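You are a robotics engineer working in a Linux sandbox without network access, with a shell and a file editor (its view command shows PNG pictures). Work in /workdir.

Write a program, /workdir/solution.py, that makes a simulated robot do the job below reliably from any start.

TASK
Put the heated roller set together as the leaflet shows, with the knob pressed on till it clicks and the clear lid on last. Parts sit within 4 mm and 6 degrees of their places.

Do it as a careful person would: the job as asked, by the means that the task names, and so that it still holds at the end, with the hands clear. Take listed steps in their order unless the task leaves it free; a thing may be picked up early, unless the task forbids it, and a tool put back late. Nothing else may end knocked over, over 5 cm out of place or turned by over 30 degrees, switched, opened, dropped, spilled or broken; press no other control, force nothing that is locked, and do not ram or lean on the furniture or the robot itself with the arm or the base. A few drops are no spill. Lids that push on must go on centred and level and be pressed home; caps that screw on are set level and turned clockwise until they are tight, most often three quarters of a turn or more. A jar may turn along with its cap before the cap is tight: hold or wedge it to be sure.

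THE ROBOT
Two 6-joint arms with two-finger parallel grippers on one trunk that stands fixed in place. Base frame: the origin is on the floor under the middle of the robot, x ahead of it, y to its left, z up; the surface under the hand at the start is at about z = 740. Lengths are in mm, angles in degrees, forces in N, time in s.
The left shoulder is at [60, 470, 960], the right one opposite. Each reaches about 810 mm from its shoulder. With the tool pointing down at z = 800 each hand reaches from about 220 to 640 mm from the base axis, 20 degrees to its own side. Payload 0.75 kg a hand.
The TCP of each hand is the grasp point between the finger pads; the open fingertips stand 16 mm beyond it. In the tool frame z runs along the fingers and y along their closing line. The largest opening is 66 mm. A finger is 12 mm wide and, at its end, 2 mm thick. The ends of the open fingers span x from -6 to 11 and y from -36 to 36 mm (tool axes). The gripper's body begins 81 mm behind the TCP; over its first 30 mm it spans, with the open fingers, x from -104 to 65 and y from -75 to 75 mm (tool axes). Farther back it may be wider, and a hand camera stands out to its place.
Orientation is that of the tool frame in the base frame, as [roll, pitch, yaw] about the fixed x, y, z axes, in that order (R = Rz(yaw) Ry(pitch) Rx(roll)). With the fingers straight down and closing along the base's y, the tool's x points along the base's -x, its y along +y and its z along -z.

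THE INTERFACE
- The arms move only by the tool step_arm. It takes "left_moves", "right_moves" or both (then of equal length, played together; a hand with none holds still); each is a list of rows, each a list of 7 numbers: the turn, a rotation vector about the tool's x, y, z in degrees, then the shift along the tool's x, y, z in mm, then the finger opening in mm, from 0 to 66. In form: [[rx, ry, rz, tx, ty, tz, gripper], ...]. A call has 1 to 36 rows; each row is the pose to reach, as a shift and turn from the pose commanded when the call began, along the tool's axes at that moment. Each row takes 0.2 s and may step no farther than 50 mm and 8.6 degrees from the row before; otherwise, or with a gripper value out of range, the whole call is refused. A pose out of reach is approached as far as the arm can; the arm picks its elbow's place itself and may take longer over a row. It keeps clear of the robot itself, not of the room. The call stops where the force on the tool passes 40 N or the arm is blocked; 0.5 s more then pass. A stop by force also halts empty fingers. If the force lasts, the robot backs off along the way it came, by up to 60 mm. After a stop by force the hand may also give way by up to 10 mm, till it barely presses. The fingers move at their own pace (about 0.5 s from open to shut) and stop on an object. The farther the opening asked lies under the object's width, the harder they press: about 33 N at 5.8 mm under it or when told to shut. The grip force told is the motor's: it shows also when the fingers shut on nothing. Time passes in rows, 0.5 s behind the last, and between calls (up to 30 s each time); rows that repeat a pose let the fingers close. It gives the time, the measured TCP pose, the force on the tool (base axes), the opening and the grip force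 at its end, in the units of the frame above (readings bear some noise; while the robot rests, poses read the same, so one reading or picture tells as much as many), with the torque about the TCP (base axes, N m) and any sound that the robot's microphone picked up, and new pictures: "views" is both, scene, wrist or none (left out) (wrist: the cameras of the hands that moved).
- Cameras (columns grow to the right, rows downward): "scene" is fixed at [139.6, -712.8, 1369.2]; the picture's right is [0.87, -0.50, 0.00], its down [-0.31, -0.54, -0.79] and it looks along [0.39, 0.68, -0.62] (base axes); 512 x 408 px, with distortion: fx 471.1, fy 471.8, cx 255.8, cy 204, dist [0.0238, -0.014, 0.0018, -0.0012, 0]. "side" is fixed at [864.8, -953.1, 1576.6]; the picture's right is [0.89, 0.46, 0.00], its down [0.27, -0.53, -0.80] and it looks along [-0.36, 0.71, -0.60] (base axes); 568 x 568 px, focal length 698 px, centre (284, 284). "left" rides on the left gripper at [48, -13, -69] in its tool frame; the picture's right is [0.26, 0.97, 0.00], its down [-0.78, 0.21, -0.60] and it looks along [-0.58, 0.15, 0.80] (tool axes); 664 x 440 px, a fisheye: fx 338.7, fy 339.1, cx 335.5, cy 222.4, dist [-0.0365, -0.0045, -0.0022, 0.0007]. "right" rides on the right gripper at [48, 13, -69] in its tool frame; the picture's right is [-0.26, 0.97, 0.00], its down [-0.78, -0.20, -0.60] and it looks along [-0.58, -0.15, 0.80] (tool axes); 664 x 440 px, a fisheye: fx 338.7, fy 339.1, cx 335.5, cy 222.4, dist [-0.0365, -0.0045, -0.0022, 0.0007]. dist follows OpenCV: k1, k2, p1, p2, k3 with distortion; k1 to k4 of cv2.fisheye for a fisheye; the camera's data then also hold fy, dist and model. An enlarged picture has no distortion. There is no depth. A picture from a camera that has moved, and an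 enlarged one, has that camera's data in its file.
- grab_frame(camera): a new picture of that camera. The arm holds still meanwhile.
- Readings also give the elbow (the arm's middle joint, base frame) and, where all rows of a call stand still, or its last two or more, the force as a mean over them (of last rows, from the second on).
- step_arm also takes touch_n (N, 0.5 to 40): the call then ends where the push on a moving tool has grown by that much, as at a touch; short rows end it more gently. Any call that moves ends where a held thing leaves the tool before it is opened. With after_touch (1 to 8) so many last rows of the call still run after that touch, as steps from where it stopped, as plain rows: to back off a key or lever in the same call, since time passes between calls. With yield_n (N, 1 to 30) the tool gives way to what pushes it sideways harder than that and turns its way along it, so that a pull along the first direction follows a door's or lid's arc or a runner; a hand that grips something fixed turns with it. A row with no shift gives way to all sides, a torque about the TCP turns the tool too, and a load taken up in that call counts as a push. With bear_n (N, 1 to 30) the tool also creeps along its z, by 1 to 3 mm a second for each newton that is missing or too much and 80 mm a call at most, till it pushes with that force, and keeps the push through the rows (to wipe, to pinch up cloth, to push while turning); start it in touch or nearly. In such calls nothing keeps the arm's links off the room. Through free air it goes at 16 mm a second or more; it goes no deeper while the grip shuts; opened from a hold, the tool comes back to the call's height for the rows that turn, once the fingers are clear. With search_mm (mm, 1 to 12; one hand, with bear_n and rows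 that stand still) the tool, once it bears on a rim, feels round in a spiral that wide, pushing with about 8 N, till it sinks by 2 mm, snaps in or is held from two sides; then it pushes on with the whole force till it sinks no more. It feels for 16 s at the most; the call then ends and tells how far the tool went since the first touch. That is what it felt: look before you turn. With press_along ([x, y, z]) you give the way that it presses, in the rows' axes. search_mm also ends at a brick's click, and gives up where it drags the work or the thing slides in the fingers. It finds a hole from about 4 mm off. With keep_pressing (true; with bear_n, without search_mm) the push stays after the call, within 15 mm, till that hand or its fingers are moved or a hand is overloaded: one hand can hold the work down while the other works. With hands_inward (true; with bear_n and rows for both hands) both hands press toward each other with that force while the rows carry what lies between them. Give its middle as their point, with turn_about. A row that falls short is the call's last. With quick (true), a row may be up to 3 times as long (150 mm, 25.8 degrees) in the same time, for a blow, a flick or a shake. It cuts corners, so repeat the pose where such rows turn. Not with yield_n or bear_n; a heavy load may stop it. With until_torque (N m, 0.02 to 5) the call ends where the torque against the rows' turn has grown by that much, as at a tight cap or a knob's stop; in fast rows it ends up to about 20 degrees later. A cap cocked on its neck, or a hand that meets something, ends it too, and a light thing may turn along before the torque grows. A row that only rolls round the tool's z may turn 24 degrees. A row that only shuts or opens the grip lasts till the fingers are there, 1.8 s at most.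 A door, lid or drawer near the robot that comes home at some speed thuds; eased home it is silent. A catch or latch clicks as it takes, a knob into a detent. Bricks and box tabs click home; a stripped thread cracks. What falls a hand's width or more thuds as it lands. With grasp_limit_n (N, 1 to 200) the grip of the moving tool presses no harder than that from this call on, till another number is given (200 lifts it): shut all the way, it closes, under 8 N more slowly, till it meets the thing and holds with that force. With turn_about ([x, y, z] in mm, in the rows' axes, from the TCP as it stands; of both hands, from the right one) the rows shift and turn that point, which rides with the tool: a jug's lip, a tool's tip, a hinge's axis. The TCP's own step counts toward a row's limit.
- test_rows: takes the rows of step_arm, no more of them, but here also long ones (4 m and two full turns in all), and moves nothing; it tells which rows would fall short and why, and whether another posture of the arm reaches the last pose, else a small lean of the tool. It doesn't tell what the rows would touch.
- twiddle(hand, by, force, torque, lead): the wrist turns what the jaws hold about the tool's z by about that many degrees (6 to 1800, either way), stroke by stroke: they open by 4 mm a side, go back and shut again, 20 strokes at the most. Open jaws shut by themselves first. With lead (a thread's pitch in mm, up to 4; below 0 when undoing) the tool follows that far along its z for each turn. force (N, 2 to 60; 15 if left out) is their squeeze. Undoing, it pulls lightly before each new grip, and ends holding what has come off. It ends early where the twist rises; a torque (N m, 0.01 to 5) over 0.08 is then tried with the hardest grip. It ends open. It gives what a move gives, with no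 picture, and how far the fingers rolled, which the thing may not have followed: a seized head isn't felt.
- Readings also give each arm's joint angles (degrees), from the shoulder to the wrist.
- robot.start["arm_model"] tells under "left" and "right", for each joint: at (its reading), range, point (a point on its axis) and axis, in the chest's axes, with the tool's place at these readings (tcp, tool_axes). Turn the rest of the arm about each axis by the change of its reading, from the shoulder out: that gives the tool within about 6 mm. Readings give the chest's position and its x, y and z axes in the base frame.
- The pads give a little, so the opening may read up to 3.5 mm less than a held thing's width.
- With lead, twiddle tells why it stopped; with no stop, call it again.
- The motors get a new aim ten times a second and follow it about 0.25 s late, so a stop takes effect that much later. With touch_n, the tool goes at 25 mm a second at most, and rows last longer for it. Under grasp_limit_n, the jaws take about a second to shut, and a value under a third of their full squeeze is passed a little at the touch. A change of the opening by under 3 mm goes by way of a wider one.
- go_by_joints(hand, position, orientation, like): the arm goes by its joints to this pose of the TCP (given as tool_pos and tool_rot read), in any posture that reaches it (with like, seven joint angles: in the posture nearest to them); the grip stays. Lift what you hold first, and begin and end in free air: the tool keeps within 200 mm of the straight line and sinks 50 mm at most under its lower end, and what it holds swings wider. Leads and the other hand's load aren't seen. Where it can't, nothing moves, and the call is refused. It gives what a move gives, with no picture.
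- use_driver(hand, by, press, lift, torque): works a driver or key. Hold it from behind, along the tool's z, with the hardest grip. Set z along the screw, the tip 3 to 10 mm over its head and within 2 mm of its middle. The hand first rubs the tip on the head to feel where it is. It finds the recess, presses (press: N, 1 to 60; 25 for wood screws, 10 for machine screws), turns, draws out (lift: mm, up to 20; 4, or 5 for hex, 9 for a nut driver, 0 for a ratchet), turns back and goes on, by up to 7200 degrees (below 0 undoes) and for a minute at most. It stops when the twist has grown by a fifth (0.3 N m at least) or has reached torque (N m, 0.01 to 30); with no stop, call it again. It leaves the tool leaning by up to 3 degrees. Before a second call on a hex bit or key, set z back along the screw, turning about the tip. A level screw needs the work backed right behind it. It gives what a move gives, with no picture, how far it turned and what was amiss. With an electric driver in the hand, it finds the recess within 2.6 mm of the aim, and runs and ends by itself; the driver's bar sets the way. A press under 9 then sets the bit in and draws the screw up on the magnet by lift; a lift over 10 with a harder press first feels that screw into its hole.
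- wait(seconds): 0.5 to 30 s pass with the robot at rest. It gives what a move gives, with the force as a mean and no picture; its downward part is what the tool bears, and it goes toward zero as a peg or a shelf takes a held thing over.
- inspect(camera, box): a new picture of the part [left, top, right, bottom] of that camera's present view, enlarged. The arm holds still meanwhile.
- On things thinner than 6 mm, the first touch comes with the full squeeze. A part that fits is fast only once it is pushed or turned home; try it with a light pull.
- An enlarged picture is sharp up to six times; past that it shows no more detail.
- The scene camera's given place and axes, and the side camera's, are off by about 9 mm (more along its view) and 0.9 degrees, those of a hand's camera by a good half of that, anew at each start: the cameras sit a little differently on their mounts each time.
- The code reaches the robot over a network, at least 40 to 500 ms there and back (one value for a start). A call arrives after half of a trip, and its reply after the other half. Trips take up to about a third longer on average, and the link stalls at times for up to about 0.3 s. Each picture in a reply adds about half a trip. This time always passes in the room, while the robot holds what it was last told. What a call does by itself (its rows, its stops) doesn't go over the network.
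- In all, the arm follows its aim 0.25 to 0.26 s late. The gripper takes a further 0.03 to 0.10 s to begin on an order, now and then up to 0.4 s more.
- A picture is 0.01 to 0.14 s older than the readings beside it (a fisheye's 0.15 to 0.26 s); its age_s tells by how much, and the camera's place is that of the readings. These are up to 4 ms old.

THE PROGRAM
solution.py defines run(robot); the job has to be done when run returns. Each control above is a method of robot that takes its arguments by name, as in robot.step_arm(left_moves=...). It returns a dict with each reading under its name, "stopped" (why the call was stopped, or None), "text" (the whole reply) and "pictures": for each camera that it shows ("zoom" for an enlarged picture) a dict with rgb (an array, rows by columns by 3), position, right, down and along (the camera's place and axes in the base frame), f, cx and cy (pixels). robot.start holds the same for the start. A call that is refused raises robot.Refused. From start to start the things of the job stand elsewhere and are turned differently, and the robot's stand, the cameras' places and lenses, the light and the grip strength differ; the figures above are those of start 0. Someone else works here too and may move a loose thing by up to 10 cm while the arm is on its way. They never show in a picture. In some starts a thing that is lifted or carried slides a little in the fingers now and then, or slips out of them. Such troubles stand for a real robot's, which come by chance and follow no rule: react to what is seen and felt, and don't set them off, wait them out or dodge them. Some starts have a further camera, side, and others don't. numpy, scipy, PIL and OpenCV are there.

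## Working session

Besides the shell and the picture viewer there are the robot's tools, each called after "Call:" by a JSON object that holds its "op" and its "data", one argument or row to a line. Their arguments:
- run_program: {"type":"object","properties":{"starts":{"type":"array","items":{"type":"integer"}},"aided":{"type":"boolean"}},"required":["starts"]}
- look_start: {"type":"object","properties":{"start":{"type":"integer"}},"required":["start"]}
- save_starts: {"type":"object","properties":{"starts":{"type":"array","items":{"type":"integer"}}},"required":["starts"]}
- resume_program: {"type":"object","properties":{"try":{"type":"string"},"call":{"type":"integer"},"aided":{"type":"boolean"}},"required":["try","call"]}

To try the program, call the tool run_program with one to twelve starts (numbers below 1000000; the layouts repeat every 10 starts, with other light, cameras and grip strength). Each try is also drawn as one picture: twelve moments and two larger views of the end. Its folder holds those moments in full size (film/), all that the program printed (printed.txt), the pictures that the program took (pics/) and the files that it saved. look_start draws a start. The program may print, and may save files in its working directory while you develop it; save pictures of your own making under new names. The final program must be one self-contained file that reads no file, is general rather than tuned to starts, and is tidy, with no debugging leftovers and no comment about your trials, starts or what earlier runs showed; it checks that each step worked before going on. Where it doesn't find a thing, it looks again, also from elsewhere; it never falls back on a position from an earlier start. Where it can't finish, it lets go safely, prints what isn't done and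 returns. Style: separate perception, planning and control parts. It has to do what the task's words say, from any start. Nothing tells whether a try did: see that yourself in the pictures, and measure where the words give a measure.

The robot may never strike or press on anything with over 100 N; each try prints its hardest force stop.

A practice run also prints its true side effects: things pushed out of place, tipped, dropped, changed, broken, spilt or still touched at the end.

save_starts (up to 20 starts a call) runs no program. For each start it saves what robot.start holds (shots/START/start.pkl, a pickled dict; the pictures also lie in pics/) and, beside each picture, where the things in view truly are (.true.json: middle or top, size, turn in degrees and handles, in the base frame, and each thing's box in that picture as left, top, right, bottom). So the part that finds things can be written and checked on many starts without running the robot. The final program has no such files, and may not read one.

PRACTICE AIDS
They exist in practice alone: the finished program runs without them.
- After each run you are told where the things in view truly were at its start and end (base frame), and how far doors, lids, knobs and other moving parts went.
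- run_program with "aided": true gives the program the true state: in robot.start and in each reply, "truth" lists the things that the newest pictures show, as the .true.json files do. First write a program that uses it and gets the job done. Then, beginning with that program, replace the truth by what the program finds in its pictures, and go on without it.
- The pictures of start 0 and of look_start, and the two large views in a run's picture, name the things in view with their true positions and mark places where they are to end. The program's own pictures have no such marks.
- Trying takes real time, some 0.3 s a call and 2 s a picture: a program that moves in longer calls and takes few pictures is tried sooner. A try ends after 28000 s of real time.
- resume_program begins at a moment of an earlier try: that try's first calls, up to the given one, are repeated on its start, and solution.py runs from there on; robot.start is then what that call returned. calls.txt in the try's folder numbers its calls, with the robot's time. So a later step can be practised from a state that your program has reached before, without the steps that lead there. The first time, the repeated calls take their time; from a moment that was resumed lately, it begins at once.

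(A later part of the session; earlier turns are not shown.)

```bash
cd /workdir && cat src/60_planning.py src/70_control.py
```

```text
# ======================================================================================
# Planning
# ======================================================================================

class Relief:
    """The height of whatever stands at each place, to keep the hands above it."""

    CORNER, SIZE = np.array([-150.0, -800.0]), (1100, 1600)

    def __init__(self, pieces):
        self.pieces, self.maps = sorted(pieces, key=lambda piece: piece[:, 2].max()), {}

    def _map(self, margin):
        if margin not in self.maps:
            heights = self.maps[margin] = np.zeros(self.SIZE, np.float32)
            for piece in self.pieces:
                outline = cv2.convexHull(np.round(piece[:, 1::-1] - self.CORNER[::-1]).astype(np.int32))
                cv2.fillConvexPoly(heights, outline, piece[:, 2].max())
                cv2.polylines(heights, [outline], True, piece[:, 2].max(), max(1, 2 * margin))
        return self.maps[margin]

    def height(self, points, margin=0):
        cells = np.clip(np.round(points[..., :2] - self.CORNER).astype(int), 0, np.array(self.SIZE) - 1)
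        return self._map(margin)[cells[..., 0], cells[..., 1]]

    def gap(self, poses, points, margin):
        """For each pose, how far the points are above all things, these grown sideways by the margin."""
        placed = points @ poses[..., :3, :3].swapaxes(-1, -2) + poses[..., None, :3, 3]
        return (placed[..., 2] - self.height(placed, margin)).min(-1)


def eased(t):
    return 0.5 - 0.5 * np.cos(np.pi * np.clip(t, 0, 1))


def plan_swing(model, start, goal, points, relief):
    """A path of joint positions, arched as high as is needed to keep the points clear."""
    def arch(t, lift):
        delay = 0.15 if lift else 0.0
        rise = lift * eased(np.minimum(t, 1 - t) / 0.3)
        path = start + np.outer(eased((t - delay) / (1 - 2 * delay)), goal - start) + np.outer(rise, [0, -1, 0, 0, 0.8, 0])
        return np.clip(path, np.minimum(JOINT_LOW, np.minimum(start, goal)), np.maximum(JOINT_HIGH, np.maximum(start, goal)))

    t, options = np.linspace(0, 1, 61), []
    ends = relief.gap(model.tool(np.array([start, goal])), points, 14)
    wanted = np.minimum(16, np.minimum(ends[0] - 2 + 150 * t ** 2, ends[1] - 2 + 150 * (1 - t) ** 2))
    for lift in (0, 3, 6, 10, 15, 21, 28):
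        tools = model.tool(arch(t, lift))
        options.append((min(0, (relief.gap(tools, points, 14) - wanted).min()), -lift, offset(tools[:-1], tools[1:])))
        if options[-1][0] == 0:
            break
    _, lift, steps = max(options, key=lambda option: option[:2])
    rows = len(steps) * max(norm(steps[:, :3]).max() / 42, norm(steps[:, 3:]).max() / 7.8)
    return arch(np.linspace(0, 1, max(3, int(rows) + 1) + 1)[1:], -lift)


def plan_path(model, start, goal, points, relief):
    """A path of joint positions that rises clear of all things, swings over them and comes down at the goal."""
    def rise(q):
        T = model.tool(q)
        height = np.clip(8 - relief.gap(T, points, 14), 0, 130)
        steps = eased(np.linspace(0, 1, int(np.ceil(height / 20)) + 1))
        return np.clip(model.joints(shifted(T, np.outer(height * steps, EZ))), np.minimum(JOINT_LOW, q), np.maximum(JOINT_HIGH, q))

    up, down = rise(start), rise(goal)[::-1]
    return np.r_[up[1:], plan_swing(model, up[-1], down[0], points, relief), down[1:]]


def strain(q):
    """What a posture costs: more as the elbow straightens or the wrist lines up, and without bound out of range."""
    cost = 6 * ramp(q[..., 2], 58, 20) ** 3 + 1.5 * ramp(q[..., 4], 32, 14) ** 2 + 0.5 * ramp(joint_room(q), 8, 0)
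    return np.where(joint_room(q) > 0, cost, np.inf)


STAND_OFF, PICK_ROOM, RELEASE_ROOM, EXTRA_MOVE = 55.0, 11.0, 7.0, 3.0


def hold_cost(model, kind, tools, relief, picking):
    """What it costs to pick up a part, or to put it in its place, with the tool at each of these poses."""
    flat, cost = tools.reshape(-1, 4, 4), np.full(tools.size // 16, np.inf)
    near = norm(flat[:, :3, 3] - HAND * flat[:, :3, 2] - shoulder(model.side)) < 630
    live = np.flatnonzero(near & (flat[:, 2, 2] < -0.2))
    back = [0, 0.3, 1] if picking else [0]
    stages = [flat[live] @ pose(-STAND_OFF * share * EZ) for share in back]
    q = model.joints(np.array([stages[0], stages[-1], shifted(flat[live], EZ * (40 if picking else kind.entry + 12))]))
    cost[live] = (0.6 if picking else 1.0) * strain(q[0]) + 0.25 * strain(q[1:]).sum(0)
    cost[live[np.abs(q - q[0]).max((0, 2)) > 50]] = np.inf
    points = hand_points(model.side, kind.grip_width + (PICK_ROOM if picking else RELEASE_ROOM))
    live = live[np.isfinite(cost[live])]
    for margin, height, price in ((7, 2.5, 0.6), (4, 2.0, 1.5), (2, 1.0, 3.0), (1, 0.5, np.inf)):
        gap = np.min([relief.gap(flat[live] @ pose(-STAND_OFF * share * EZ), points, margin) for share in back], 0)
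        live = live[gap < height]
        cost[live] += price
    return cost.reshape(tools.shape[:-2])


class Station:
    """A pose of a part, with the best way for each arm to hold it there in each grip."""

    def __init__(self, models, kind, T, relief, picking, extra=0.0):
        self.pose, self.extra = T, extra
        tools = (T @ kind.twins) @ kind.grips[:, None]
        costs = np.array([hold_cost(model, kind, tools, relief, picking) for model in models])
        self.cost, self.tool = costs.min(2) + kind.grip_cost / 2 + extra, tools[np.arange(len(tools)), costs.argmin(2)]


def free_spots(bench, kind, relief, count):
    """Places on the mat, spread over it, where a part can be set down."""
    cells = level_grid(np.eye(4), np.arange(*MAT[0], 10), np.arange(*MAT[1], 10), MAT_LEVEL).reshape(-1, 3)
    spots = apply(bench.heater, cells[within(MAT, cells, min(kind.radius, 60))])
    spots = spots[relief.height(spots, int(np.hypot(kind.width, kind.length) / 2) + 12) < spots[:, 2] + 2]
    chosen, worth = [], -norm(spots - apply(bench.heater, (-180, -60, MAT_LEVEL)))
    while len(chosen) < count and np.isfinite(worth).any():
        chosen.append(spots[worth.argmax()])
        worth[norm(spots - chosen[-1]) < 45] = -np.inf
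    return chosen


def plan_moves(models, bench, part, goals):
    """The cheapest way to get a part to one of the goals, by way of the mat where that is better.

    Gives its cost and its first move, as (arm's number, tool's pose at the pick, station at the end).
    """
    kind, relief = part.kind, Relief(bench.pieces(without=part))
    start = Station(models, kind, part.pose, relief, True)
    if not np.isfinite(start.cost).any():
        return np.inf, None

    def onward(station, ends):
        return min(((station.cost + end.cost).min() + rest, k) for k, (end, rest) in enumerate(ends))

    ends = [(goal, 0.0) for goal in goals]
    for good_enough, turns, count in ((EXTRA_MOVE + 1.5, [R for R in kind.rests if R[2, 2] > 0.9], 14), (4 * EXTRA_MOVE, kind.rests, 4)):
        if onward(start, ends)[0] > good_enough:
            stops = [Station(models, kind, kind.standing_on(spot, R), relief, True)
                     for spot in free_spots(bench, kind, relief, count) for R in turns]
            ends += [(stop, onward(stop, ends)[0] + EXTRA_MOVE) for stop in stops]
    cost, k = onward(start, ends)
    best = np.unravel_index((start.cost + ends[k][0].cost).argmin(), start.cost.shape)
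    return cost, (best[0], start.tool[best], ends[k][0])


LOOK_TURNS = np.array([hand_turn(bearing, lean, roll) for lean in (0, 12, 24, 36, 48)
                       for bearing in (range(0, 360, 30) if lean else [0]) for roll in range(0, 360, 30)])
LINE_OF_SIGHT = unit(np.array([0, -0.2, 1.0]))


def viewpoints(model, target, distances):
    """Joint angles at which the camera has the target in the clear part of its picture."""
    aim = np.array([apply(model.mount, d * LINE_OF_SIGHT) for d in distances])
    tools = pose(target - np.einsum("nij,dj->dni", LOOK_TURNS, aim), LOOK_TURNS).reshape(-1, 4, 4)
    q = model.joints(tools)
    return q[(joint_room(q) > 2) & (q[:, 2] > 28)]


def close_views(model, now, part, relief, count):
    """Joint angles from which to see a part well, near the present ones and from different sides."""
    q = viewpoints(model, part.middle, np.array([170, 210, 260]) + part.kind.radius / 2)
    q = q[relief.gap(model.tool(q), hand_points(model.side, FULL_OPENING), 14) > 12]
    sights = model.camera(q)[:, :3, 3] - part.middle
    line = part.middle + np.linspace(0.15, 1, 30)[:, None, None] * sights
    hidden = (relief.height(line, 6) > line[..., 2]).any(0)
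    cost, chosen = np.abs(angle(sights, EZ) - 30) / 10 + norm(sights) / 60 + 5 * hidden, []
    for _ in range(count if len(q) else 0):
        best = (cost + np.abs(q - now).max(1) / 30).argmin()
        now, cost = q[best], cost + 6 * ramp(angle(sights, sights[best]), 45, 15)
        chosen.append(now)
    return chosen


def survey_views(model, heater):
    """Joint angles from which an arm sees its half of the bench."""
    side = SIDE_SIGN[model.side]
    q = np.array([model.joints(pose((x, side * y, heater[2, 3] + 217), hand_turn(0)))
                  for x, y in ((320, 130), (450, 130), (530, 240), (560, 380), (450, 390), (320, 390))])
    return q[joint_room(q) > 0]


def calibration_views(model, heater, count):
    """Views of the deck that together tell most about the arm's errors."""
    q = viewpoints(model, heater[:3, 3], (230, 280, 340))
    cameras, tools = model.camera(q), model.tool(q)
    q = q[(angle(cameras[:, :3, 3] - heater[:3, 3], EZ) < 48) & (tools[:, 2, 3] > heater[2, 3] + 125)
          & (apply(inv(heater), tools[:, :3, 3])[:, 0] < 40) & (np.abs(tools[:, 1, 3]) < 400)]
    seen = inv(model.camera(q)) @ heater
    changed = [ArmModel(model.side, model.errors + 0.01 * e) for e in np.diag(ArmModel.SPREAD)]
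    J = np.stack([sighting_error(m, q, heater, seen) / 0.01 for m in changed], -1)
    gains, known, chosen = J.swapaxes(1, 2) @ J, np.eye(len(changed)), []
    for _ in range(count):
        chosen.append(np.trace(np.linalg.inv(known + gains), axis1=1, axis2=2).argmin())
        known = known + gains[chosen[-1]]
    return sorted(q[chosen], key=lambda joints: abs(joints[5] + 170))


# ======================================================================================
# Control
# ======================================================================================

class Stopped(Exception):
    """A move ended early, on force or because the load left the hand."""


class Lag:
    """Learns how far each joint comes to rest from its aim, through friction and sag."""

    FRICTION = np.array([0.3, 0.8, 0.5, 0.12, 0.15, 0.3])
    SPREAD = np.outer([0.25, 0.7, 0.45, 0.2, 0.25, 0.25], [0.8, 0.4, 1.4, 0.3])
    LEVER = np.array([12.0, 10.0, 6.0, 3.0, 3.0, 3.0])
    AIM_NOISE = np.array([0.7, 0.7, 0.7, 0.15, 0.15, 0.15])

    def __init__(self, side):
        self.side = side
        self.weights = np.outer(-self.FRICTION, [0, 1, 0, 0])
        self.doubt = np.array([np.diag(s ** 2) for s in self.SPREAD])

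    def _terms(self, q, way):
        load = jacobian(self.side, q)[2] / self.LEVER
        return np.c_[np.ones(6), way, load, way * np.abs(load)]

    def expect(self, q, way):
        """The lag at q after moving each joint up (1) or down (-1); 0 gives the middle of its play."""
        return (self._terms(q, way) * self.weights).sum(1)

    def learn(self, q, way, lag):
        noise = 0.08 ** 2 + np.linalg.inv(jacobian(self.side, q)) ** 2 @ self.AIM_NOISE ** 2
        for j, terms in enumerate(self._terms(q, way)):
            if way[j]:
                self.doubt[j] += np.diag((0.05 * self.SPREAD[j]) ** 2)
                gain = self.doubt[j] @ terms / (terms @ self.doubt[j] @ terms + noise[j])
                self.weights[j] += gain * np.clip(lag[j] - terms @ self.weights[j], -0.8, 0.8)
                self.doubt[j] -= np.outer(gain, terms @ self.doubt[j])


class Arm:
    """Moves one arm to true poses, making up for its joints' lag, and takes its pictures."""

    ROW_SHIFT, ROW_TURN, ROWS_A_CALL = 45.0, 8.0, 36
    STIFFNESS = np.array([0.75, 4.6, 4.0, 0.25, 0.75, 0.2])  # N m a degree
    NOTICEABLE = np.array([0.03, 0.06, 0.1, 0.1, 0.1, 0.25])

    def __init__(self, robot, side):
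        self.robot, self.side, self.model, self.lag = robot, side, ArmModel(side), Lag(side)
        self.opening, self.clicked = FULL_OPENING, False
        self._read(robot.start)
        self.aim, self.aim_known = self.joints, False

    def _read(self, reply):
        """Takes in a reply; the finely read tool position sharpens the rounded joint angles."""
        self.reply = reply
        q = np.delete(np.array(reply[self.side + "_joint angles"], float), 2)
        J = jacobian(self.side, q)[:3]
        miss = reply[self.side + "_tool_pos"] - forward(self.side, q)[:3, 3]
        self.joints = q + J.T @ np.linalg.solve(J @ J.T + 4.0 * np.eye(3), miss)
        self.width = float(reply[self.side + "_gripper_width"])
        self.force = np.array(reply[self.side + "_force"], float)
        self.clicked |= any(sound in str(reply.get("heard")) for sound in ("snap", "click"))

    @property
    def tool(self):
        return self.model.tool(self.joints)

    def regain(self, q):
        """Goes to q by an absolute command, which makes the commanded pose known again."""
        T = forward(self.side, q)
        angles = Rotation.from_matrix(T[:3, :3]).as_euler("xyz", degrees=True)
        self._read(self.robot.go_by_joints(hand=self.side, position=T[:3, 3].tolist(), orientation=angles.tolist(),
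                                           like=np.insert(q, 2, 0).tolist()))
        self.aim, self.aim_known = q, True

    def come_free(self):
        """After a stop: rises a little, and makes the commanded pose known again."""
        up = self.tool[2, :3]
        rows = [[0, 0, 0, *(height * up).tolist(), self.opening] for height in (6, 14, 22, 28)]
        self._read(self.robot.step_arm(**{self.side + "_moves": rows}))
        self.regain(np.clip(self.joints - self.lag.expect(self.joints, np.zeros(6)), JOINT_LOW, JOINT_HIGH))

    def _send(self, aims, openings, **options):
        """Plays motor aims as rows, split where a step or a call would be too long."""
        rows, last = [], self.aim
        for aim, opening in zip(aims, openings):
            step = offset(forward(self.side, last), forward(self.side, aim))
            parts = int(max(norm(step[:3]) / self.ROW_SHIFT, norm(step[3:]) / self.ROW_TURN)) + 1
            rows += [(q, opening) for q in np.linspace(last, aim, parts + 1)[1:]]
            last = aim
        for k in range(0, len(rows), self.ROWS_A_CALL):
            chunk, origin = rows[k:k + self.ROWS_A_CALL], inv(forward(self.side, self.aim))
            steps = origin @ forward(self.side, np.array([q for q, _ in chunk]))
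            moves = np.c_[rotvec(steps), steps[:, :3, 3], [opening for _, opening in chunk]]
            self._read(self.robot.step_arm(**{self.side + "_moves": moves.tolist()}, **options))
            self.aim, self.opening = chunk[-1]
            if self.reply["stopped"]:
                self.aim, self.aim_known = self.joints, False
                raise Stopped(self.reply["stopped"])

    def follow(self, path, opening=None, free=True, **options):
        """Runs through joint positions, one a row, leading each moving joint by its lag."""
        start = last = self.joints
        aims, way = [], np.zeros(6)
        for q in path:
            moving = np.abs(q - last) > self.NOTICEABLE
            way, last = np.where(moving, np.sign(q - last), way), np.where(moving, q, last)
            aims.append(q - self.lag.expect(q, way))
        self._send(aims, np.broadcast_to(self.opening if opening is None else opening, len(aims)).tolist(), **options)
        if free and self.aim_known:
            self.lag.learn(self.joints, way * (np.abs(path[-1] - start) > self.NOTICEABLE), self.joints - self.aim)

    def glide(self, T, step=15.0, opening=None, **options):
        """Goes to T in a straight line, about a step a row."""
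        way = offset(self.tool, T)
        rows = max(2, int(max(norm(way[:3]) / step, norm(way[3:]) / 4)) + 1)
        share = eased(np.arange(1, rows + 1) / rows)
        self.follow(self.model.joints(nudged(self.tool, share[:, None] * way)), opening, **options)

    def settle(self, T, leeway, frame=np.eye(4), tries=8):
        """Corrects until a frame on the tool is within the leeway (across, in height, in turn) of T."""
        scale = 1 / np.array(leeway, float)[[0, 0, 1, 2, 2, 2]]
        for left in range(tries, -1, -1):
            miss = offset(self.tool @ frame, T) * scale
            worst = max(norm(miss[:2]), abs(miss[2]), norm(miss[3:]))
            if worst < 1 or not left:
                return worst < 1
            J = jacobian(self.side, self.joints, frame) * scale[:, None]
            change = np.linalg.solve(J.T @ J + 0.3 * np.eye(6), J.T @ miss)
            moved = np.abs(change) > self.NOTICEABLE
            J[:, ~moved] = 0
            change = np.linalg.solve(J.T @ J + 0.1 * np.eye(6), J.T @ miss)
            self.follow([self.joints + change] * 2)

    def wiggle(self, T, radius):
        """Circles round a pose, so that a part that bears on a rim finds its way in."""
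        self.follow(self.model.joints(shifted(T, np.r_[disc(radius, 0, sides=8), [(radius, 0, 0), (0, 0, 0)]])), free=False)

    def bear(self, frame, force):
        """Pushes straight down through a frame on the tool with about this force, and with none sideways."""
        q, lever = self.joints, np.degrees(jacobian(self.side, self.joints, frame)[2]) / 1000
        way = np.sign(self.model.joints(shifted(self.tool, -EZ)) - q) * (force > 0)
        aim = q - self.lag.expect(q, way) - force * lever / self.STIFFNESS
        self._send(np.linspace(self.aim, aim, 4)[1:], [self.opening] * 3)

    def set_opening(self, opening):
        self._send([self.aim], [opening])

    def look(self):
        """A picture from the hand's camera, once the arm has come to rest."""
        self._send([self.aim], [self.opening], views="wrist")
        return Picture(self.reply["pictures"][self.side], self.model, self.joints, self.width)

    def zoom(self, picture, point, radius):
        """What lies within the radius of a point, enlarged from the view that this picture has."""
        size = np.array(picture.rgb.shape[1::-1])
        half = int(np.clip(radius * picture.focal[0] / norm(point - picture.eye), 40, size[1] / 2))
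        corner = np.clip(picture.project(point) - half, 0, size - 2 * half).astype(int)
        reply = self.robot.inspect(camera=self.side, box=[int(v) for v in (*corner, *(corner + 2 * half))])
        return Picture(reply["pictures"]["zoom"], self.model, self.joints, self.width)
```

```bash
cd /workdir && cat src/80_job.py; cat dev/dbg.py; cat dev/ed.py; cat build.py
```

```text
# ======================================================================================
# The job
# ======================================================================================

KNOB_PLACE = len(PLACES) - 2


class Setback(Exception):
    """A step didn't go as planned; the job goes on from what is seen afterwards."""


class Job:
    """Decides what to do next from what is known of the bench, does it and checks it."""

    TRIES = 4
    SEATED = np.array([3.2, 2.6, 4.5])

    def __init__(self, robot):
        self.arms = [Arm(robot, side) for side in SIDE_SIGN]
        self.models = [arm.model for arm in self.arms]
        self.bench = Bench(pose((560, 60, 793)))
        self.out, self.held, self.in_hand = set(self.arms), None, None
        self.setbacks = collections.Counter()

    # Getting about

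    def relief(self):
        return Relief(self.bench.pieces(without=self.held))

    def travel(self, arm, q, opening=None):
        """Takes an arm over all things to these joint angles, with the other arm out of the way."""
        for other in self.out - {arm}:
            self.park(other)
        self.out.add(arm)
        self.swing(arm, q, opening)

    def swing(self, arm, q, opening=None):
        points = hand_points(arm.side, arm.width)
        if opening is not None:
            points = np.r_[points, hand_points(arm.side, opening)]
        if self.held:
            points = np.r_[points, apply(self.in_hand, self.held.kind.shape.edge)]
        path = plan_path(arm.model, arm.joints, q, points, self.relief())
        arm.follow(path, None if opening is None else np.where(np.arange(len(path)) < len(path) // 2, arm.opening, opening))

    def park(self, arm):
        self.swing(arm, inverse(arm.side, pose((280, 420 * SIDE_SIGN[arm.side], 1050), hand_turn(0))))
        self.out.discard(arm)

    # Looking

    def get_bearings(self):
        """Finds the heater, and measures both arms against it."""
        for arm in self.arms:
            arm.regain(arm.joints)
        sightings, pictures, models = [], [], {model.side: model for model in self.models}

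        def sight(arm, q, shift, turn):
            self.travel(arm, q)
            pictures.append(arm.look())
            T = find_heater(pictures[-1], self.bench.heater, shift, turn)
            if T is not None:
                sightings.append((arm.side, arm.joints, inv(pictures[-1].pose) @ T))
                self.bench.heater = calibrate(sightings, models, self.bench.heater)

        sight(self.arms[0], inverse("left", pose((400, 100, 1040), hand_turn(0))), 120, 30)
        for arm in self.arms:
            for q in calibration_views(arm.model, self.bench.heater, 10):
                sight(arm, q, 50, 6)
            pictures += self.survey(arm)
        for picture in pictures:
            picture.place()
        overview = Overview(pictures, self.bench.heater)
        self.bench.leaflet = overview.leaflet()
        self.bench.parts = find_parts(overview, self.bench.missing(), [])

    def survey(self, arm):
        pictures = []
        for q in survey_views(arm.model, self.bench.heater):
            self.travel(arm, q, FULL_OPENING)
            pictures.append(arm.look())
        return pictures

    def take_stock(self):
        """Looks over the whole bench and finds the loose parts anew."""
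        pictures = [picture for arm in sorted(self.arms, key=lambda arm: arm not in self.out) for picture in self.survey(arm)]
        placed = [part for part in self.bench.parts if part.place is not None]
        self.bench.parts = placed
        self.bench.parts = find_parts(Overview(pictures, self.bench.heater), self.bench.missing(), placed)
        print('stock', '; '.join('%s t%.0f %.2f' % (p, angle(p.pose[:3, 2], EZ), p.share) for p in self.bench.parts if p.place is None))

    def close_ups(self, part, count):
        """Enlarged pictures of a part from different sides, by the arm that sees it best."""
        arm = min(self.arms, key=lambda arm: norm(part.middle - shoulder(arm.side)) - 100 * (arm in self.out))
        pictures = []
        for q in close_views(arm.model, arm.joints, part, self.relief(), count):
            self.travel(arm, q, FULL_OPENING)
            picture = arm.look()
            pictures.append(picture if part.kind is LID else arm.zoom(picture, part.middle, part.kind.radius + 20))
        return [picture.behind(self.bench.others(part)) for picture in pictures]

    def examine(self, part):
        """Makes sure of how a loose part lies."""
        pictures = self.close_ups(part, 3)
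        if pictures:
            fits = [knob_pose(part.pose, pictures) if part.kind is KNOB else refit(part.kind, part.pose, pictures, LOOSE)]
            if fits[0][1] < 0.75 and part.kind is not KNOB:
                fits.append(find_pose(part.kind, pose(self.bench.on_ground(part.middle), part.pose[:3, :3]), pictures))
            T, part.share = max(fits, key=lambda fit: fit[1])
            print('examined', part, offset(part.pose, T), 't%.0f %.2f' % (angle(T[:3, 2], EZ), part.share))
            part.move_to(T)
        part.examined = True
        if part.share < 0.5:
            raise Setback("the %s isn't as it seemed" % part)

    def local_shift(self, picture):
        """What takes places on the heater to where this picture has them; follows the heater if it has moved."""
        seen = refit_heater(picture.behind(self.bench.parts), self.bench.heater)
        if seen is None:
            print('  heater not seen')
            return np.eye(4)
        off = offset(self.bench.heater, seen)
        print('  heater', off)
        self.bench.move_heater(nudged(self.bench.heater, off * ramp(np.hypot(norm(off[:2]), 1.5 * off[5]), 0.5, 3)))
        return seen @ inv(self.bench.heater)

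    def check_hold(self, arm):
        """Measures how the held part lies in the fingers; gives the picture."""
        kind, picture = self.held.kind, arm.look()
        if arm.width < kind.grip_width - 2.5 - kind.grip_width / 10:
            raise Setback("the %s has slipped out" % kind.name)
        T, share = pose_in_hand(kind, self.in_hand, picture)
        print("  hold", offset(self.in_hand, T), "%.2f w %.1f" % (share, arm.width))
        if share > 0.45:
            self.in_hand = T
        self.held.move_to(arm.tool @ self.in_hand)
        return picture

    def check_place(self, arm, part, place):
        """Looks whether a part that has been let go sits in its place."""
        picture = arm.look()
        shift = self.local_shift(picture)
        target = shift @ self.bench.pose_of(place)
        T, share = refit(part.kind, shift @ part.pose, [picture.behind(self.bench.others(part))], (2, 2, 2, 3, 3, 4))
        T = inv(shift) @ T
        misfit = part.kind.misfit(T, self.bench.pose_of(place))
        print("  left", misfit, "%.2f" % share)
        if share < 0.6 or (misfit > self.SEATED).any():
            T, share = refit(part.kind, part.pose, self.close_ups(part, 2), LOOSE)
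            misfit = part.kind.misfit(T, self.bench.pose_of(place))
            print("  left again", misfit, "%.2f" % share)
        part.move_to(T)
        if share < 0.5 or (misfit > self.SEATED).any():
            raise Setback("the %s doesn't sit in its place" % part)
        part.place = place

    # Handling

    def pick(self, arm, part, tool):
        """Takes a part with the tool at this pose; doesn't if it lies otherwise than was planned for."""
        kind, before = part.kind, part.pose
        self.travel(arm, arm.model.joints(tool @ pose(-STAND_OFF * EZ)), kind.grip_width + PICK_ROOM)
        T, share = refit(kind, before, [arm.look().behind(self.bench.others(part))], (8, 8, 1.5, 4, 4, 12))
        off = offset(before, T)
        print("pick", part, arm.side, "lean %.0f" % angle(tool[:3, 2], -EZ), off, "%.2f" % share)
        if share < 0.55:
            raise Setback("the %s isn't there" % part)
        part.move_to(T)
        if norm(off[:3]) > 5 or norm(off[3:]) > 10:
            return False
        tool = T @ inv(before) @ tool
        arm.glide(tool @ pose(-22 * EZ))
        arm.settle(tool @ pose(-22 * EZ), (1.5, 1.5, 1.5))
        arm.glide(tool, 8)
        arm.settle(tool, (1.0, 1.2, 1.5), tries=3)
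        arm.set_opening(0)
        print("  width %.1f" % arm.width, offset(tool, arm.tool))
        if abs(arm.width - kind.grip_width + 1) > 1.5 + kind.grip_width / 8:
            arm.set_opening(kind.grip_width + PICK_ROOM)
            raise Setback("the fingers missed the %s" % part)
        self.held, self.in_hand = part, inv(arm.tool) @ T
        arm.glide(shifted(arm.tool, 30 * EZ), free=False)
        self.check_hold(arm)
        return True

    def lower(self, arm, target, entry):
        """Lines the held part up over a pose and lowers it there; gives how far above it has stuck."""
        foot = self.held.kind.foot(target)
        frame, radii = self.in_hand @ inv(target) @ foot, [1.2, 2.2, 3.2] if entry else []

        def tool_at(height):
            return shifted(foot, EZ * height) @ inv(frame)

        def height():
            return (arm.tool @ frame)[2, 3] - foot[2, 3]

        arm.glide(tool_at(entry + 4), 8)
        arm.settle(shifted(foot, EZ * (entry + 4)), (0.7, 1.5, 0.8) if entry else (1.5, 2, 1.5), frame, tries=5)
        print("  over", offset(shifted(foot, EZ * (entry + 4)), arm.tool @ frame), arm.joints[2].round())
        for aim, enough in ((entry - 7, entry - 3.5), (0, 2.0), (-3, 2.0)):
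            if height() > enough > 0:
                arm.glide(tool_at(aim), 8, free=False)
                print("  at %.0f" % aim, offset(foot, arm.tool @ frame))
                while aim and radii and height() > enough:
                    arm.wiggle(tool_at(height() - 7), radii.pop(0))
                    print("  WIGGLE", offset(foot, arm.tool @ frame))
                if height() > max(aim, 0) + 6:
                    break
        return height()

    def press_home(self, arm):
        """Pushes the held knob down, harder and harder, until it clicks."""
        for force in (6, 12, 16, 20, 24, 28):
            arm.bear(self.in_hand, force)
            print("  press", force, offset(self.bench.pose_of(KNOB_PLACE), arm.tool @ self.in_hand)[:3], arm.force)
            if arm.clicked:
                break
        arm.bear(self.in_hand, 0)
        print("  relax", offset(self.bench.pose_of(KNOB_PLACE), arm.tool @ self.in_hand)[:3], arm.force)
        return arm.clicked

    def let_go(self, arm):
        part, self.held = self.held, None
        arm.set_opening(part.kind.grip_width + RELEASE_ROOM)
        arm.glide(shifted(arm.tool, 45 * EZ), 10, free=False)

    def best_pose(self, arm, poses, picking):
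        """Of these poses of the held part and their twins, the one that the arm reaches best, and its cost."""
        options = (np.array(poses)[:, None] @ self.held.kind.twins).reshape(-1, 4, 4)
        cost = hold_cost(arm.model, self.held.kind, options @ inv(self.in_hand), self.relief(), picking)
        return options[cost.argmin()], cost.min()

    def insert(self, arm, place):
        """Puts the held part into its place; gives up, still holding it, if it won't go in."""
        part, kind = self.held, self.held.kind
        for aside in np.r_[np.zeros((2, 3)), disc(2, 0, sides=2)]:
            for _ in range(3):
                target, cost = self.best_pose(arm, [self.bench.pose_of(place)], False)
                if not np.isfinite(cost):
                    return False
                hover, before, turn = shifted(target, EZ * (kind.entry + 12)), self.in_hand, inv(self.bench.pose_of(place)) @ target
                if norm(offset(arm.tool @ before, hover)[:2]) < 5 and norm(offset(arm.tool @ before, hover)[3:]) < 5:
                    arm.glide(hover @ inv(before), 10, free=False)
                else:
                    self.travel(arm, arm.model.joints(hover @ inv(before)))
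                shift = self.local_shift(self.check_hold(arm))
                if norm(offset(before, self.in_hand) / (4, 4, 4, 6, 6, 6)) < 1:
                    break
            target, arm.clicked = shift @ self.bench.pose_of(place) @ turn, False
            height = self.lower(arm, shifted(target, aside), kind.entry)
            if height < 2.8 if kind is not KNOB else height < 6 and self.press_home(arm):
                part.move_to(self.bench.pose_of(place))
                self.let_go(arm)
                self.check_place(arm, part, place)
                return True
            print("  JAM %.1f" % height)
        arm.glide(hover @ inv(self.in_hand), 10, free=False)
        return False

    def set_down(self, arm, planned=None):
        """Stands the held part on the mat: as planned if that can still be done, else wherever it can."""
        part, kind = self.held, self.held.kind
        target, cost = self.best_pose(arm, [planned], True) if planned is not None else (None, np.inf)
        spots = free_spots(self.bench, kind, self.relief(), 12)
        for turns in ([R for R in kind.rests if R[2, 2] > 0.9], kind.rests):
            if cost > 8 and spots:
                target, cost = self.best_pose(arm, [kind.standing_on(spot, R) for spot in spots for R in turns], True)
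        self.travel(arm, arm.model.joints(shifted(target, 15 * EZ) @ inv(self.in_hand)))
        self.check_hold(arm)
        self.lower(arm, target, 0)
        part.move_to(target)
        self.let_go(arm)

    # The steps in their order

    def fill(self, place):
        """Gets a part into this place, moving it to a better spot first where that is needed."""
        kind = PLACES[place][0]
        for _ in range(8):
            goal = Station(self.models, kind, self.bench.pose_of(place), self.relief(), False)
            plans = [(*plan_moves(self.models, self.bench, part, [goal]), part) for part in self.bench.loose(kind)]
            if not plans:
                raise Setback("no %s is to be seen" % kind.name)
            cost, move, part = min(plans, key=lambda plan: plan[0])
            if not part.examined and (kind is KNOB or part.share < 0.75 or not np.isfinite(cost)):
                self.examine(part)
                continue
            if not np.isfinite(cost):
                raise Setback("the %s can't be got at" % part)
            arm, tool, end = self.arms[move[0]], move[1], move[2]
            print('plan', place, '%.1f' % cost, 'direct' if end is goal else 'via')
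            if self.pick(arm, part, tool):
                if end is goal and self.insert(arm, place):
                    return
                self.set_down(arm, None if end is goal else end.pose)
        raise Setback("the %s won't go into its place" % kind.name)

    def next_place(self):
        """The leaflet's next place; of those for one kind, the farthest first."""
        vacant = self.bench.open_places()
        kinds = [PLACES[place][0] for place in vacant]
        ready = [place for place, kind in zip(vacant, kinds) if self.setbacks[place] < self.TRIES
                 and not (kind is CLIP and RACK in kinds) and not (kind is LID and len(vacant) > 1)]
        ready = [place for place in ready if PLACES[place][0] is PLACES[ready[0]][0]]
        return max(ready, key=lambda place: min(norm(self.bench.pose_of(place)[:3, 3] - shoulder(side)) for side in SIDE_SIGN), default=None)

    def recover(self):
        """Frees the arms and the hands after a setback."""
        for arm in self.arms:
            if not arm.aim_known:
                arm.come_free()
        for arm in self.out if self.held else ():
            if arm.width > self.held.kind.grip_width - 2.5 - self.held.kind.grip_width / 10:
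                self.set_down(arm)
            else:
                self.bench.parts.remove(self.held)
                self.held = None

    def assemble(self):
        upset = False
        while (place := self.next_place()) is not None:
            try:
                if upset:
                    self.recover()
                    self.take_stock()
                upset = False
                self.fill(place)
            except (Setback, Stopped) as trouble:
                print("SETBACK:", place, trouble)
                self.setbacks[place] += 1
                upset = True

    def finish(self):
        self.recover()
        for arm in list(self.out):
            self.park(arm)


def run(robot):
    job = Job(robot)
    job.get_bearings()
    job.assemble()
    job.finish()
    undone = collections.Counter(PLACES[place][0].name for place in job.bench.open_places())
    print("Not in place: " + ", ".join("%d x %s" % item[::-1] for item in undone.items()) if undone else "The set is put together.")
# ---- development harness ----
import pickle,glob,os,sys,builtins,copy,time,re
np.set_printoptions(suppress=True,precision=1,linewidth=200)
_LOG=open('log.txt','w'); _PICS=[]; _CALLS=[]; _STATES={}; _J=[]
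KINDS={x.name:x for x in (LARGE,MEDIUM,SMALL,CLIP,RACK,KNOB,LID)}
def log(*a):
    builtins.print('[%d p%d]'%(len(_CALLS),len(_PICS)),*a,file=_LOG,flush=True)
def print(*a):
    log(*a)
class _Robot:
    def __init__(s,r): s._r=r; s.start=r.start; s.Refused=r.Refused
    def __getattr__(s,n):
        f=getattr(s._r,n)
        def g(**k):
            x=f(**k); _CALLS.append((n,{a:b for a,b in k.items()},{a:b for a,b in x.items() if a!='pictures'}))
            t=[l for l in x.get('text','').split('\n') if re.search('sound|heard|click|thud|stop',l,re.I)]
            if t: log('TEXT',' | '.join(t)[:400])
            return x
        return g
_pi=Picture.__init__
def _pinit(s,data,model,joints,opening):
    _pi(s,data,model,joints,opening)
    if not _J: return
    j=_J[0]; n=len(_PICS); cv2.imwrite('p%03d.jpg'%n,np.asarray(data['rgb'])[...,::-1],[1,97,cv2.IMWRITE_JPEG_SAMPLING_FACTOR,cv2.IMWRITE_JPEG_SAMPLING_FACTOR_444])
    _PICS.append(dict(data={a:b for a,b in data.items() if a!='rgb'},side=model.side,joints=joints,opening=opening,call=len(_CALLS),state=_state(j)))
Picture.__init__=_pinit
def _state(j):
    return copy.deepcopy(dict(errors=[m.errors for m in j.models],lag=[(a.lag.weights,a.lag.doubt) for a in j.arms],aim=[(a.aim,a.aim_known,a.opening) for a in j.arms],
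        heater=j.bench.heater,leaflet=j.bench.leaflet,parts=[(p.kind.name,p.pose,p.share,p.place) for p in j.bench.parts],out=[a.side for a in j.out],
        held=j.bench.parts.index(j.held) if j.held in j.bench.parts else None,in_hand=j.in_hand,call=len(_CALLS),clock=_CALLS[-1][2].get('clock',-1) if _CALLS else 0))
def _restore(j,S):
    for a,e,l,m in zip(j.arms,S['errors'],S['lag'],S['aim']):
        a.model.correct(e); a.lag.weights,a.lag.doubt=l; a.aim,a.aim_known,a.opening=m
    j.bench.heater,j.bench.leaflet=S['heater'],S['leaflet']; j.bench.parts=[]
    for n,T,s,pl in S['parts']: p=Part(KINDS[n],T,s); p.place=pl; j.bench.parts.append(p)
    j.out={a for a in j.arms if a.side in S['out']}; j.held=None if S['held'] is None else j.bench.parts[S['held']]; j.in_hand=S['in_hand']
_ji=Job.__init__
def _jinit(s,robot): _ji(s,robot); _J.append(s)
Job.__init__=_jinit
_gb=Job.get_bearings
def _get(s):
    st=s.arms[0].robot.start
    if st['clock']>0:
        best=None
        for f in glob.glob('/workdir/runs/*_start%s*/states.pkl'%re.search(r'start(\d+)',os.getcwd()).group(1)):
            for S in pickle.load(open(f,'rb')).values():
                if abs(S['clock']-st['clock'])<0.02: best=S
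        _restore(s,best); log('resumed',best['call']); return
    _gb(s)
    log('heater',s.bench.heater[:3,3],heading(s.bench.heater[:3,0]).round(1),[m.errors for m in s.models])
    log('; '.join('%s t%.0f %.2f'%(p,angle(p.pose[:3,2],EZ),p.share) for p in s.bench.parts))
Job.get_bearings=_get
_pk=Job.pick
def _pick(s,*a):
    _STATES[len(_CALLS)]=_state(s); return _pk(s,*a)
Job.pick=_pick
_run=run
def run(robot):
    t0=time.time()
    try: _run(_Robot(robot))
    except BaseException:
        import traceback; log(traceback.format_exc()); raise
    finally:
        pickle.dump(_STATES,open('states.pkl','wb')); pickle.dump(dict(pics=_PICS,calls=_CALLS,end=_state(_J[0])),open('trace.pkl','wb')); log('real %.0f s'%(time.time()-t0))
        L=open('log.txt').read(); builtins.print('setbacks',L.count('SETBACK'),'jams',L.count('JAM'),L.split('\n')[-3][-90:],L.split('\n')[-2])
import os; os.chdir('/workdir')
def sub(f,a,b):
    f=[x for x in __import__('glob').glob('src/%s*'%f)][0] if f.isdigit() else f
    s=open(f).read(); assert s.count(a)>=1,(f,a); open(f,'w').write(s.replace(a,b,1))
def cut(f,a,b,new):
    f=[x for x in __import__('glob').glob('src/%s*'%f)][0] if f.isdigit() else f
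    s=open(f).read(); i=s.index(a); j=s.index(b,i) if b else len(s); open(f,'w').write(s[:i]+new+s[j:])
import glob,sys
parts=sorted(glob.glob('/workdir/src/[0-9]*.py'))
s=''.join(open(p).read() for p in parts).rstrip()+'\n'
open('/workdir/dev/sol.py','w').write(s)
if len(sys.argv)>1:
    if sys.argv[1]=='final': open('/workdir/solution.py','w').write(s)
    else: open('/workdir/solution.py','w').write(s+'\n\n'+open(sys.argv[1]).read())
```

```bash
cd /workdir && python3 build.py dev/dbg.py && python3 -c "import ast;ast.parse(open('solution.py').read())"
```

```text
(no output)
```

Call:
{"op": "run_program", "data": {
  "starts": [21,24,26,27,28,29]
}}

```text
start 21: the program ran to its end; ended at 985 s after 529 calls; force stops 0; side effects: none; picture: runs/019_start21/film.png
truly, at the start (base frame, mm): large hair roller middle [726.0, -198.0, 758.0], turned -92.0 degrees; large hair roller middle [366.0, -304.0, 779.0], turned -31.0 degrees; large hair roller middle [600.0, -100.0, 779.0], turned 134.0 degrees; large hair roller middle [399.0, -125.0, 779.0], turned -85.0 degrees; medium hair roller middle [427.0, -351.0, 771.0], turned -17.0 degrees; medium hair roller middle [614.0, -371.0, 771.0], turned 151.0 degrees; medium hair roller middle [584.0, -296.0, 779.0], turned 22.0 degrees; small hair roller middle [306.0, -100.0, 752.0], turned -87.0 degrees; small hair roller middle [368.0, -365.0, 771.0], turned 24.0 degrees; small hair roller middle [444.0, -249.0, 779.0], turned 7.0 degrees; clip rack middle [397.0, 36.0, 761.0], turned 165.0 degrees; claw clip middle [374.0, 137.0, 767.0], turned -107.0 degrees; claw clip middle [307.0, -18.0, 749.0], turned 91.0 degrees; claw clip middle [310.0, 127.0, 759.0], turned 67.0 degrees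; claw clip middle [321.0, 296.0, 759.0], turned -11.0 degrees; clear heater lid middle [550.0, 375.0, 800.0], turned -64.0 degrees
truly, at the end (base frame, mm): large hair roller middle [620.0, 156.0, 824.0], turned -70.0 degrees; large hair roller middle [621.0, 40.0, 824.0], turned 44.0 degrees; large hair roller middle [620.0, 98.0, 824.0], turned -106.0 degrees; large hair roller middle [620.0, -19.0, 824.0], turned -115.0 degrees; medium hair roller middle [567.0, 106.0, 824.0], turned 27.0 degrees; medium hair roller middle [567.0, 52.0, 824.0], turned 136.0 degrees; medium hair roller middle [566.0, 158.0, 824.0], turned 53.0 degrees; small hair roller middle [516.0, 106.0, 824.0], turned 110.0 degrees; small hair roller middle [517.0, 159.0, 824.0], turned 39.0 degrees; small hair roller middle [518.0, 53.0, 824.0], turned -37.0 degrees; clip rack middle [545.0, -12.0, 806.0], turned 90.0 degrees; claw clip middle [556.0, -13.0, 818.0], turned -90.0 degrees; claw clip middle [512.0, -13.0, 818.0], turned -90.0 degrees; claw clip middle [535.0, -12.0, 818.0], turned -89.0 degrees; claw clip middle [578.0, -12.0, 818.0], turned 91.0 degrees; clear heater lid middle [569.0, 69.0, 836.0], turned -90.0 degrees
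setbacks 0 jams 0 [529 p135] The set is put together. [529 p135] real 919 s

start 24: the program ran to its end; ended at 1214 s after 589 calls; force stops 0; side effects: none; picture: runs/019_start24/film.png
truly, at the start (base frame, mm): large hair roller middle [595.0, -377.0, 771.0], turned 73.0 degrees; large hair roller middle [620.0, -170.0, 779.0], turned -82.0 degrees; large hair roller middle [596.0, -282.0, 779.0], turned 13.0 degrees; large hair roller middle [383.0, -361.0, 771.0], turned -160.0 degrees; medium hair roller middle [314.0, -73.0, 771.0], turned -45.0 degrees; medium hair roller middle [564.0, -172.0, 779.0], turned 4.0 degrees; medium hair roller middle [488.0, -192.0, 779.0], turned -22.0 degrees; small hair roller middle [436.0, -209.0, 779.0], turned 60.0 degrees; small hair roller middle [443.0, -102.0, 779.0], turned -149.0 degrees; small hair roller middle [596.0, -92.0, 779.0], turned -139.0 degrees; clip rack middle [392.0, 37.0, 761.0], turned -1.0 degrees; claw clip middle [352.0, 255.0, 767.0], turned -14.0 degrees; claw clip middle [305.0, 70.0, 749.0], turned -77.0 degrees; claw clip middle [312.0, -115.0, 749.0], turned -104.0 degrees; claw clip middle [307.0, 177.0, 749.0], turned 114.0 degrees; clear heater lid middle [571.0, 405.0, 799.0], turned 170.0 degrees
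truly, at the end (base frame, mm): large hair roller middle [621.0, 38.0, 824.0], turned 150.0 degrees; large hair roller middle [621.0, 155.0, 824.0], turned -6.0 degrees; large hair roller middle [621.0, 97.0, 824.0], turned 68.0 degrees; large hair roller middle [620.0, -19.0, 824.0], turned 125.0 degrees; medium hair roller middle [567.0, 53.0, 824.0], turned 30.0 degrees; medium hair roller middle [568.0, 158.0, 824.0], turned 35.0 degrees; medium hair roller middle [567.0, 105.0, 824.0], turned 13.0 degrees; small hair roller middle [517.0, 105.0, 824.0], turned 28.0 degrees; small hair roller middle [518.0, 52.0, 824.0], turned -108.0 degrees; small hair roller middle [516.0, 158.0, 824.0], turned -65.0 degrees; clip rack middle [545.0, -12.0, 806.0], turned -90.0 degrees; claw clip middle [578.0, -12.0, 818.0], turned -91.0 degrees; claw clip middle [513.0, -12.0, 818.0], turned 90.0 degrees; claw clip middle [556.0, -11.0, 818.0], turned 90.0 degrees; claw clip middle [535.0, -13.0, 818.0], turned -90.0 degrees; clear heater lid middle [571.0, 69.0, 836.0], turned -90.0 degrees
setbacks 0 jams 1 [589 p147] The set is put together. [589 p147] real 1079 s

start 26: the program ran to its end; ended at 1143 s after 577 calls; force stops 0; side effects: none; picture: runs/019_start26/film.png
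truly, at the start (base frame, mm): large hair roller middle [596.0, -99.0, 779.0], turned 159.0 degrees; large hair roller middle [466.0, -189.0, 779.0], turned 179.0 degrees; large hair roller middle [550.0, -351.0, 771.0], turned -153.0 degrees; large hair roller middle [634.0, -373.0, 758.0], turned 4.0 degrees; medium hair roller middle [483.0, -261.0, 779.0], turned 106.0 degrees; medium hair roller middle [501.0, -423.0, 771.0], turned -129.0 degrees; medium hair roller middle [639.0, -154.0, 779.0], turned 22.0 degrees; small hair roller middle [580.0, -214.0, 779.0], turned -84.0 degrees; small hair roller middle [391.0, -146.0, 779.0], turned 32.0 degrees; small hair roller middle [384.0, -67.0, 779.0], turned -165.0 degrees; clip rack middle [338.0, 11.0, 761.0], turned -124.0 degrees; claw clip middle [378.0, 174.0, 767.0], turned -14.0 degrees; claw clip middle [386.0, 257.0, 767.0], turned 22.0 degrees; claw clip middle [341.0, 96.0, 767.0], turned -145.0 degrees; claw clip middle [318.0, 156.0, 759.0], turned -1.0 degrees; clear heater lid middle [536.0, 386.0, 800.0], turned -75.0 degrees
truly, at the end (base frame, mm): large hair roller middle [620.0, 96.0, 824.0], turned -95.0 degrees; large hair roller middle [620.0, 39.0, 824.0], turned -180.0 degrees; large hair roller middle [620.0, -19.0, 824.0], turned -47.0 degrees; large hair roller middle [620.0, 156.0, 824.0], turned 53.0 degrees; medium hair roller middle [568.0, 105.0, 824.0], turned 166.0 degrees; medium hair roller middle [568.0, 53.0, 824.0], turned -144.0 degrees; medium hair roller middle [567.0, 158.0, 824.0], turned 112.0 degrees; small hair roller middle [517.0, 158.0, 824.0], turned -68.0 degrees; small hair roller middle [518.0, 105.0, 824.0], turned 76.0 degrees; small hair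 roller middle [518.0, 53.0, 824.0], turned -150.0 degrees; clip rack middle [546.0, -11.0, 806.0], turned 90.0 degrees; claw clip middle [513.0, -12.0, 818.0], turned 90.0 degrees; claw clip middle [536.0, -11.0, 818.0], turned 90.0 degrees; claw clip middle [556.0, -12.0, 818.0], turned 90.0 degrees; claw clip middle [578.0, -12.0, 818.0], turned -90.0 degrees; clear heater lid middle [570.0, 69.0, 836.0], turned 90.0 degrees
setbacks 0 jams 0 [577 p132] The set is put together. [577 p132] real 1070 s

start 27: the program ran to its end; ended at 1278 s after 607 calls; force stops 0; side effects: none; picture: runs/019_start27/film.png
truly, at the start (base frame, mm): large hair roller middle [557.0, -194.0, 779.0], turned 77.0 degrees; large hair roller middle [484.0, -176.0, 779.0], turned -34.0 degrees; large hair roller middle [435.0, -265.0, 779.0], turned -62.0 degrees; large hair roller middle [723.0, -153.0, 758.0], turned -82.0 degrees; medium hair roller middle [309.0, -118.0, 771.0], turned 172.0 degrees; medium hair roller middle [314.0, -346.0, 755.0], turned 133.0 degrees; medium hair roller middle [537.0, -306.0, 779.0], turned 135.0 degrees; small hair roller middle [570.0, -410.0, 771.0], turned 80.0 degrees; small hair roller middle [359.0, -111.0, 779.0], turned -166.0 degrees; small hair roller middle [627.0, -256.0, 779.0], turned 19.0 degrees; clip rack middle [383.0, -17.0, 761.0], turned 0.0 degrees; claw clip middle [390.0, 338.0, 767.0], turned -7.0 degrees; claw clip middle [303.0, -23.0, 759.0], turned 74.0 degrees; claw clip middle [477.0, -112.0, 767.0], turned 93.0 degrees; claw clip middle [542.0, -101.0, 767.0], turned -27.0 degrees; clear heater lid middle [548.0, 362.0, 800.0], turned -83.0 degrees
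truly, at the end (base frame, mm): large hair roller middle [619.0, 97.0, 824.0], turned 72.0 degrees; large hair roller middle [618.0, 40.0, 824.0], turned 23.0 degrees; large hair roller middle [619.0, -19.0, 824.0], turned -91.0 degrees; large hair roller middle [618.0, 155.0, 824.0], turned -177.0 degrees; medium hair roller middle [566.0, 52.0, 824.0], turned 172.0 degrees; medium hair roller middle [565.0, 158.0, 824.0], turned -85.0 degrees; medium hair roller middle [566.0, 104.0, 824.0], turned -136.0 degrees; small hair roller middle [516.0, 105.0, 824.0], turned 58.0 degrees; small hair roller middle [515.0, 51.0, 824.0], turned 115.0 degrees; small hair roller middle [514.0, 158.0, 824.0], turned -176.0 degrees; clip rack middle [544.0, -12.0, 806.0], turned -89.0 degrees; claw clip middle [511.0, -12.0, 818.0], turned -89.0 degrees; claw clip middle [533.0, -12.0, 818.0], turned -89.0 degrees; claw clip middle [577.0, -12.0, 818.0], turned 91.0 degrees; claw clip middle [555.0, -12.0, 818.0], turned -89.0 degrees; clear heater lid middle [567.0, 69.0, 836.0], turned -90.0 degrees
setbacks 1 jams 4 [607 p143] The set is put together. [607 p143] real 1165 s

start 28: the program ran to its end; ended at 1117 s after 559 calls; force stops 0; side effects: none; picture: runs/019_start28/film.png
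truly, at the start (base frame, mm): large hair roller middle [651.0, -162.0, 779.0], turned 70.0 degrees; large hair roller middle [410.0, -305.0, 779.0], turned 86.0 degrees; large hair roller middle [525.0, -99.0, 779.0], turned -67.0 degrees; large hair roller middle [422.0, -369.0, 771.0], turned -123.0 degrees; medium hair roller middle [452.0, -119.0, 779.0], turned -28.0 degrees; medium hair roller middle [469.0, -216.0, 779.0], turned 106.0 degrees; medium hair roller middle [564.0, -346.0, 771.0], turned 154.0 degrees; small hair roller middle [312.0, 74.0, 771.0], turned -79.0 degrees; small hair roller middle [573.0, -270.0, 779.0], turned -177.0 degrees; small hair roller middle [313.0, -209.0, 771.0], turned 135.0 degrees; clip rack middle [368.0, -52.0, 761.0], turned -109.0 degrees; claw clip middle [342.0, 434.0, 767.0], turned 15.0 degrees; claw clip middle [372.0, 52.0, 767.0], turned 5.0 degrees; claw clip middle [345.0, 286.0, 767.0], turned -70.0 degrees; claw clip middle [577.0, 228.0, 767.0], turned 178.0 degrees; clear heater lid middle [545.0, 338.0, 800.0], turned 0.0 degrees
truly, at the end (base frame, mm): large hair roller middle [620.0, 155.0, 824.0], turned 156.0 degrees; large hair roller middle [621.0, -19.0, 824.0], turned -124.0 degrees; large hair roller middle [621.0, 39.0, 824.0], turned -66.0 degrees; large hair roller middle [621.0, 98.0, 824.0], turned -94.0 degrees; medium hair roller middle [567.0, 53.0, 824.0], turned 16.0 degrees; medium hair roller middle [567.0, 158.0, 824.0], turned 174.0 degrees; medium hair roller middle [568.0, 106.0, 824.0], turned -116.0 degrees; small hair roller middle [518.0, 52.0, 824.0], turned 56.0 degrees; small hair roller middle [517.0, 158.0, 824.0], turned -120.0 degrees; small hair roller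 middle [518.0, 105.0, 824.0], turned -136.0 degrees; clip rack middle [546.0, -12.0, 806.0], turned -90.0 degrees; claw clip middle [536.0, -12.0, 818.0], turned -89.0 degrees; claw clip middle [579.0, -12.0, 818.0], turned -90.0 degrees; claw clip middle [558.0, -13.0, 818.0], turned -90.0 degrees; claw clip middle [513.0, -12.0, 818.0], turned 90.0 degrees; clear heater lid middle [569.0, 69.0, 836.0], turned -90.0 degrees
setbacks 0 jams 1 [559 p141] The set is put together. [559 p141] real 1002 s

start 29: the program ran to its end; ended at 1146 s after 587 calls; force stops 0; side effects: none; picture: runs/019_start29/film.png
truly, at the start (base frame, mm): large hair roller middle [430.0, -126.0, 779.0], turned -117.0 degrees; large hair roller middle [314.0, -259.0, 771.0], turned -6.0 degrees; large hair roller middle [587.0, -280.0, 779.0], turned 13.0 degrees; large hair roller middle [585.0, -221.0, 779.0], turned 13.0 degrees; medium hair roller middle [435.0, -352.0, 771.0], turned 146.0 degrees; medium hair roller middle [407.0, -51.0, 779.0], turned 96.0 degrees; medium hair roller middle [328.0, -358.0, 771.0], turned -67.0 degrees; small hair roller middle [323.0, -3.0, 771.0], turned -176.0 degrees; small hair roller middle [500.0, -296.0, 779.0], turned 151.0 degrees; small hair roller middle [514.0, -112.0, 779.0], turned -6.0 degrees; clip rack middle [372.0, 63.0, 761.0], turned -110.0 degrees; claw clip middle [421.0, 242.0, 767.0], turned -146.0 degrees; claw clip middle [379.0, 360.0, 767.0], turned -172.0 degrees; claw clip middle [321.0, 391.0, 759.0], turned 100.0 degrees; claw clip middle [320.0, 221.0, 759.0], turned 171.0 degrees; clear heater lid middle [565.0, 356.0, 800.0], turned -99.0 degrees
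truly, at the end (base frame, mm): large hair roller middle [620.0, 38.0, 824.0], turned -101.0 degrees; large hair roller middle [620.0, 97.0, 824.0], turned 57.0 degrees; large hair roller middle [621.0, 155.0, 824.0], turned -155.0 degrees; large hair roller middle [619.0, -18.0, 824.0], turned 73.0 degrees; medium hair roller middle [567.0, 158.0, 824.0], turned 158.0 degrees; medium hair roller middle [567.0, 53.0, 824.0], turned 97.0 degrees; medium hair roller middle [568.0, 105.0, 824.0], turned -37.0 degrees; small hair roller middle [517.0, 52.0, 824.0], turned 179.0 degrees; small hair roller middle [518.0, 159.0, 824.0], turned -133.0 degrees; small hair roller middle [517.0, 105.0, 824.0], turned 161.0 degrees; clip rack middle [545.0, -12.0, 806.0], turned -90.0 degrees; claw clip middle [512.0, -12.0, 818.0], turned -90.0 degrees; claw clip middle [558.0, -11.0, 818.0], turned -90.0 degrees; claw clip middle [535.0, -12.0, 818.0], turned -90.0 degrees; claw clip middle [579.0, -11.0, 818.0], turned 90.0 degrees; clear heater lid middle [569.0, 69.0, 836.0], turned -90.0 degrees
setbacks 1 jams 2 [587 p160] The set is put together. [587 p160] real 1091 s
```

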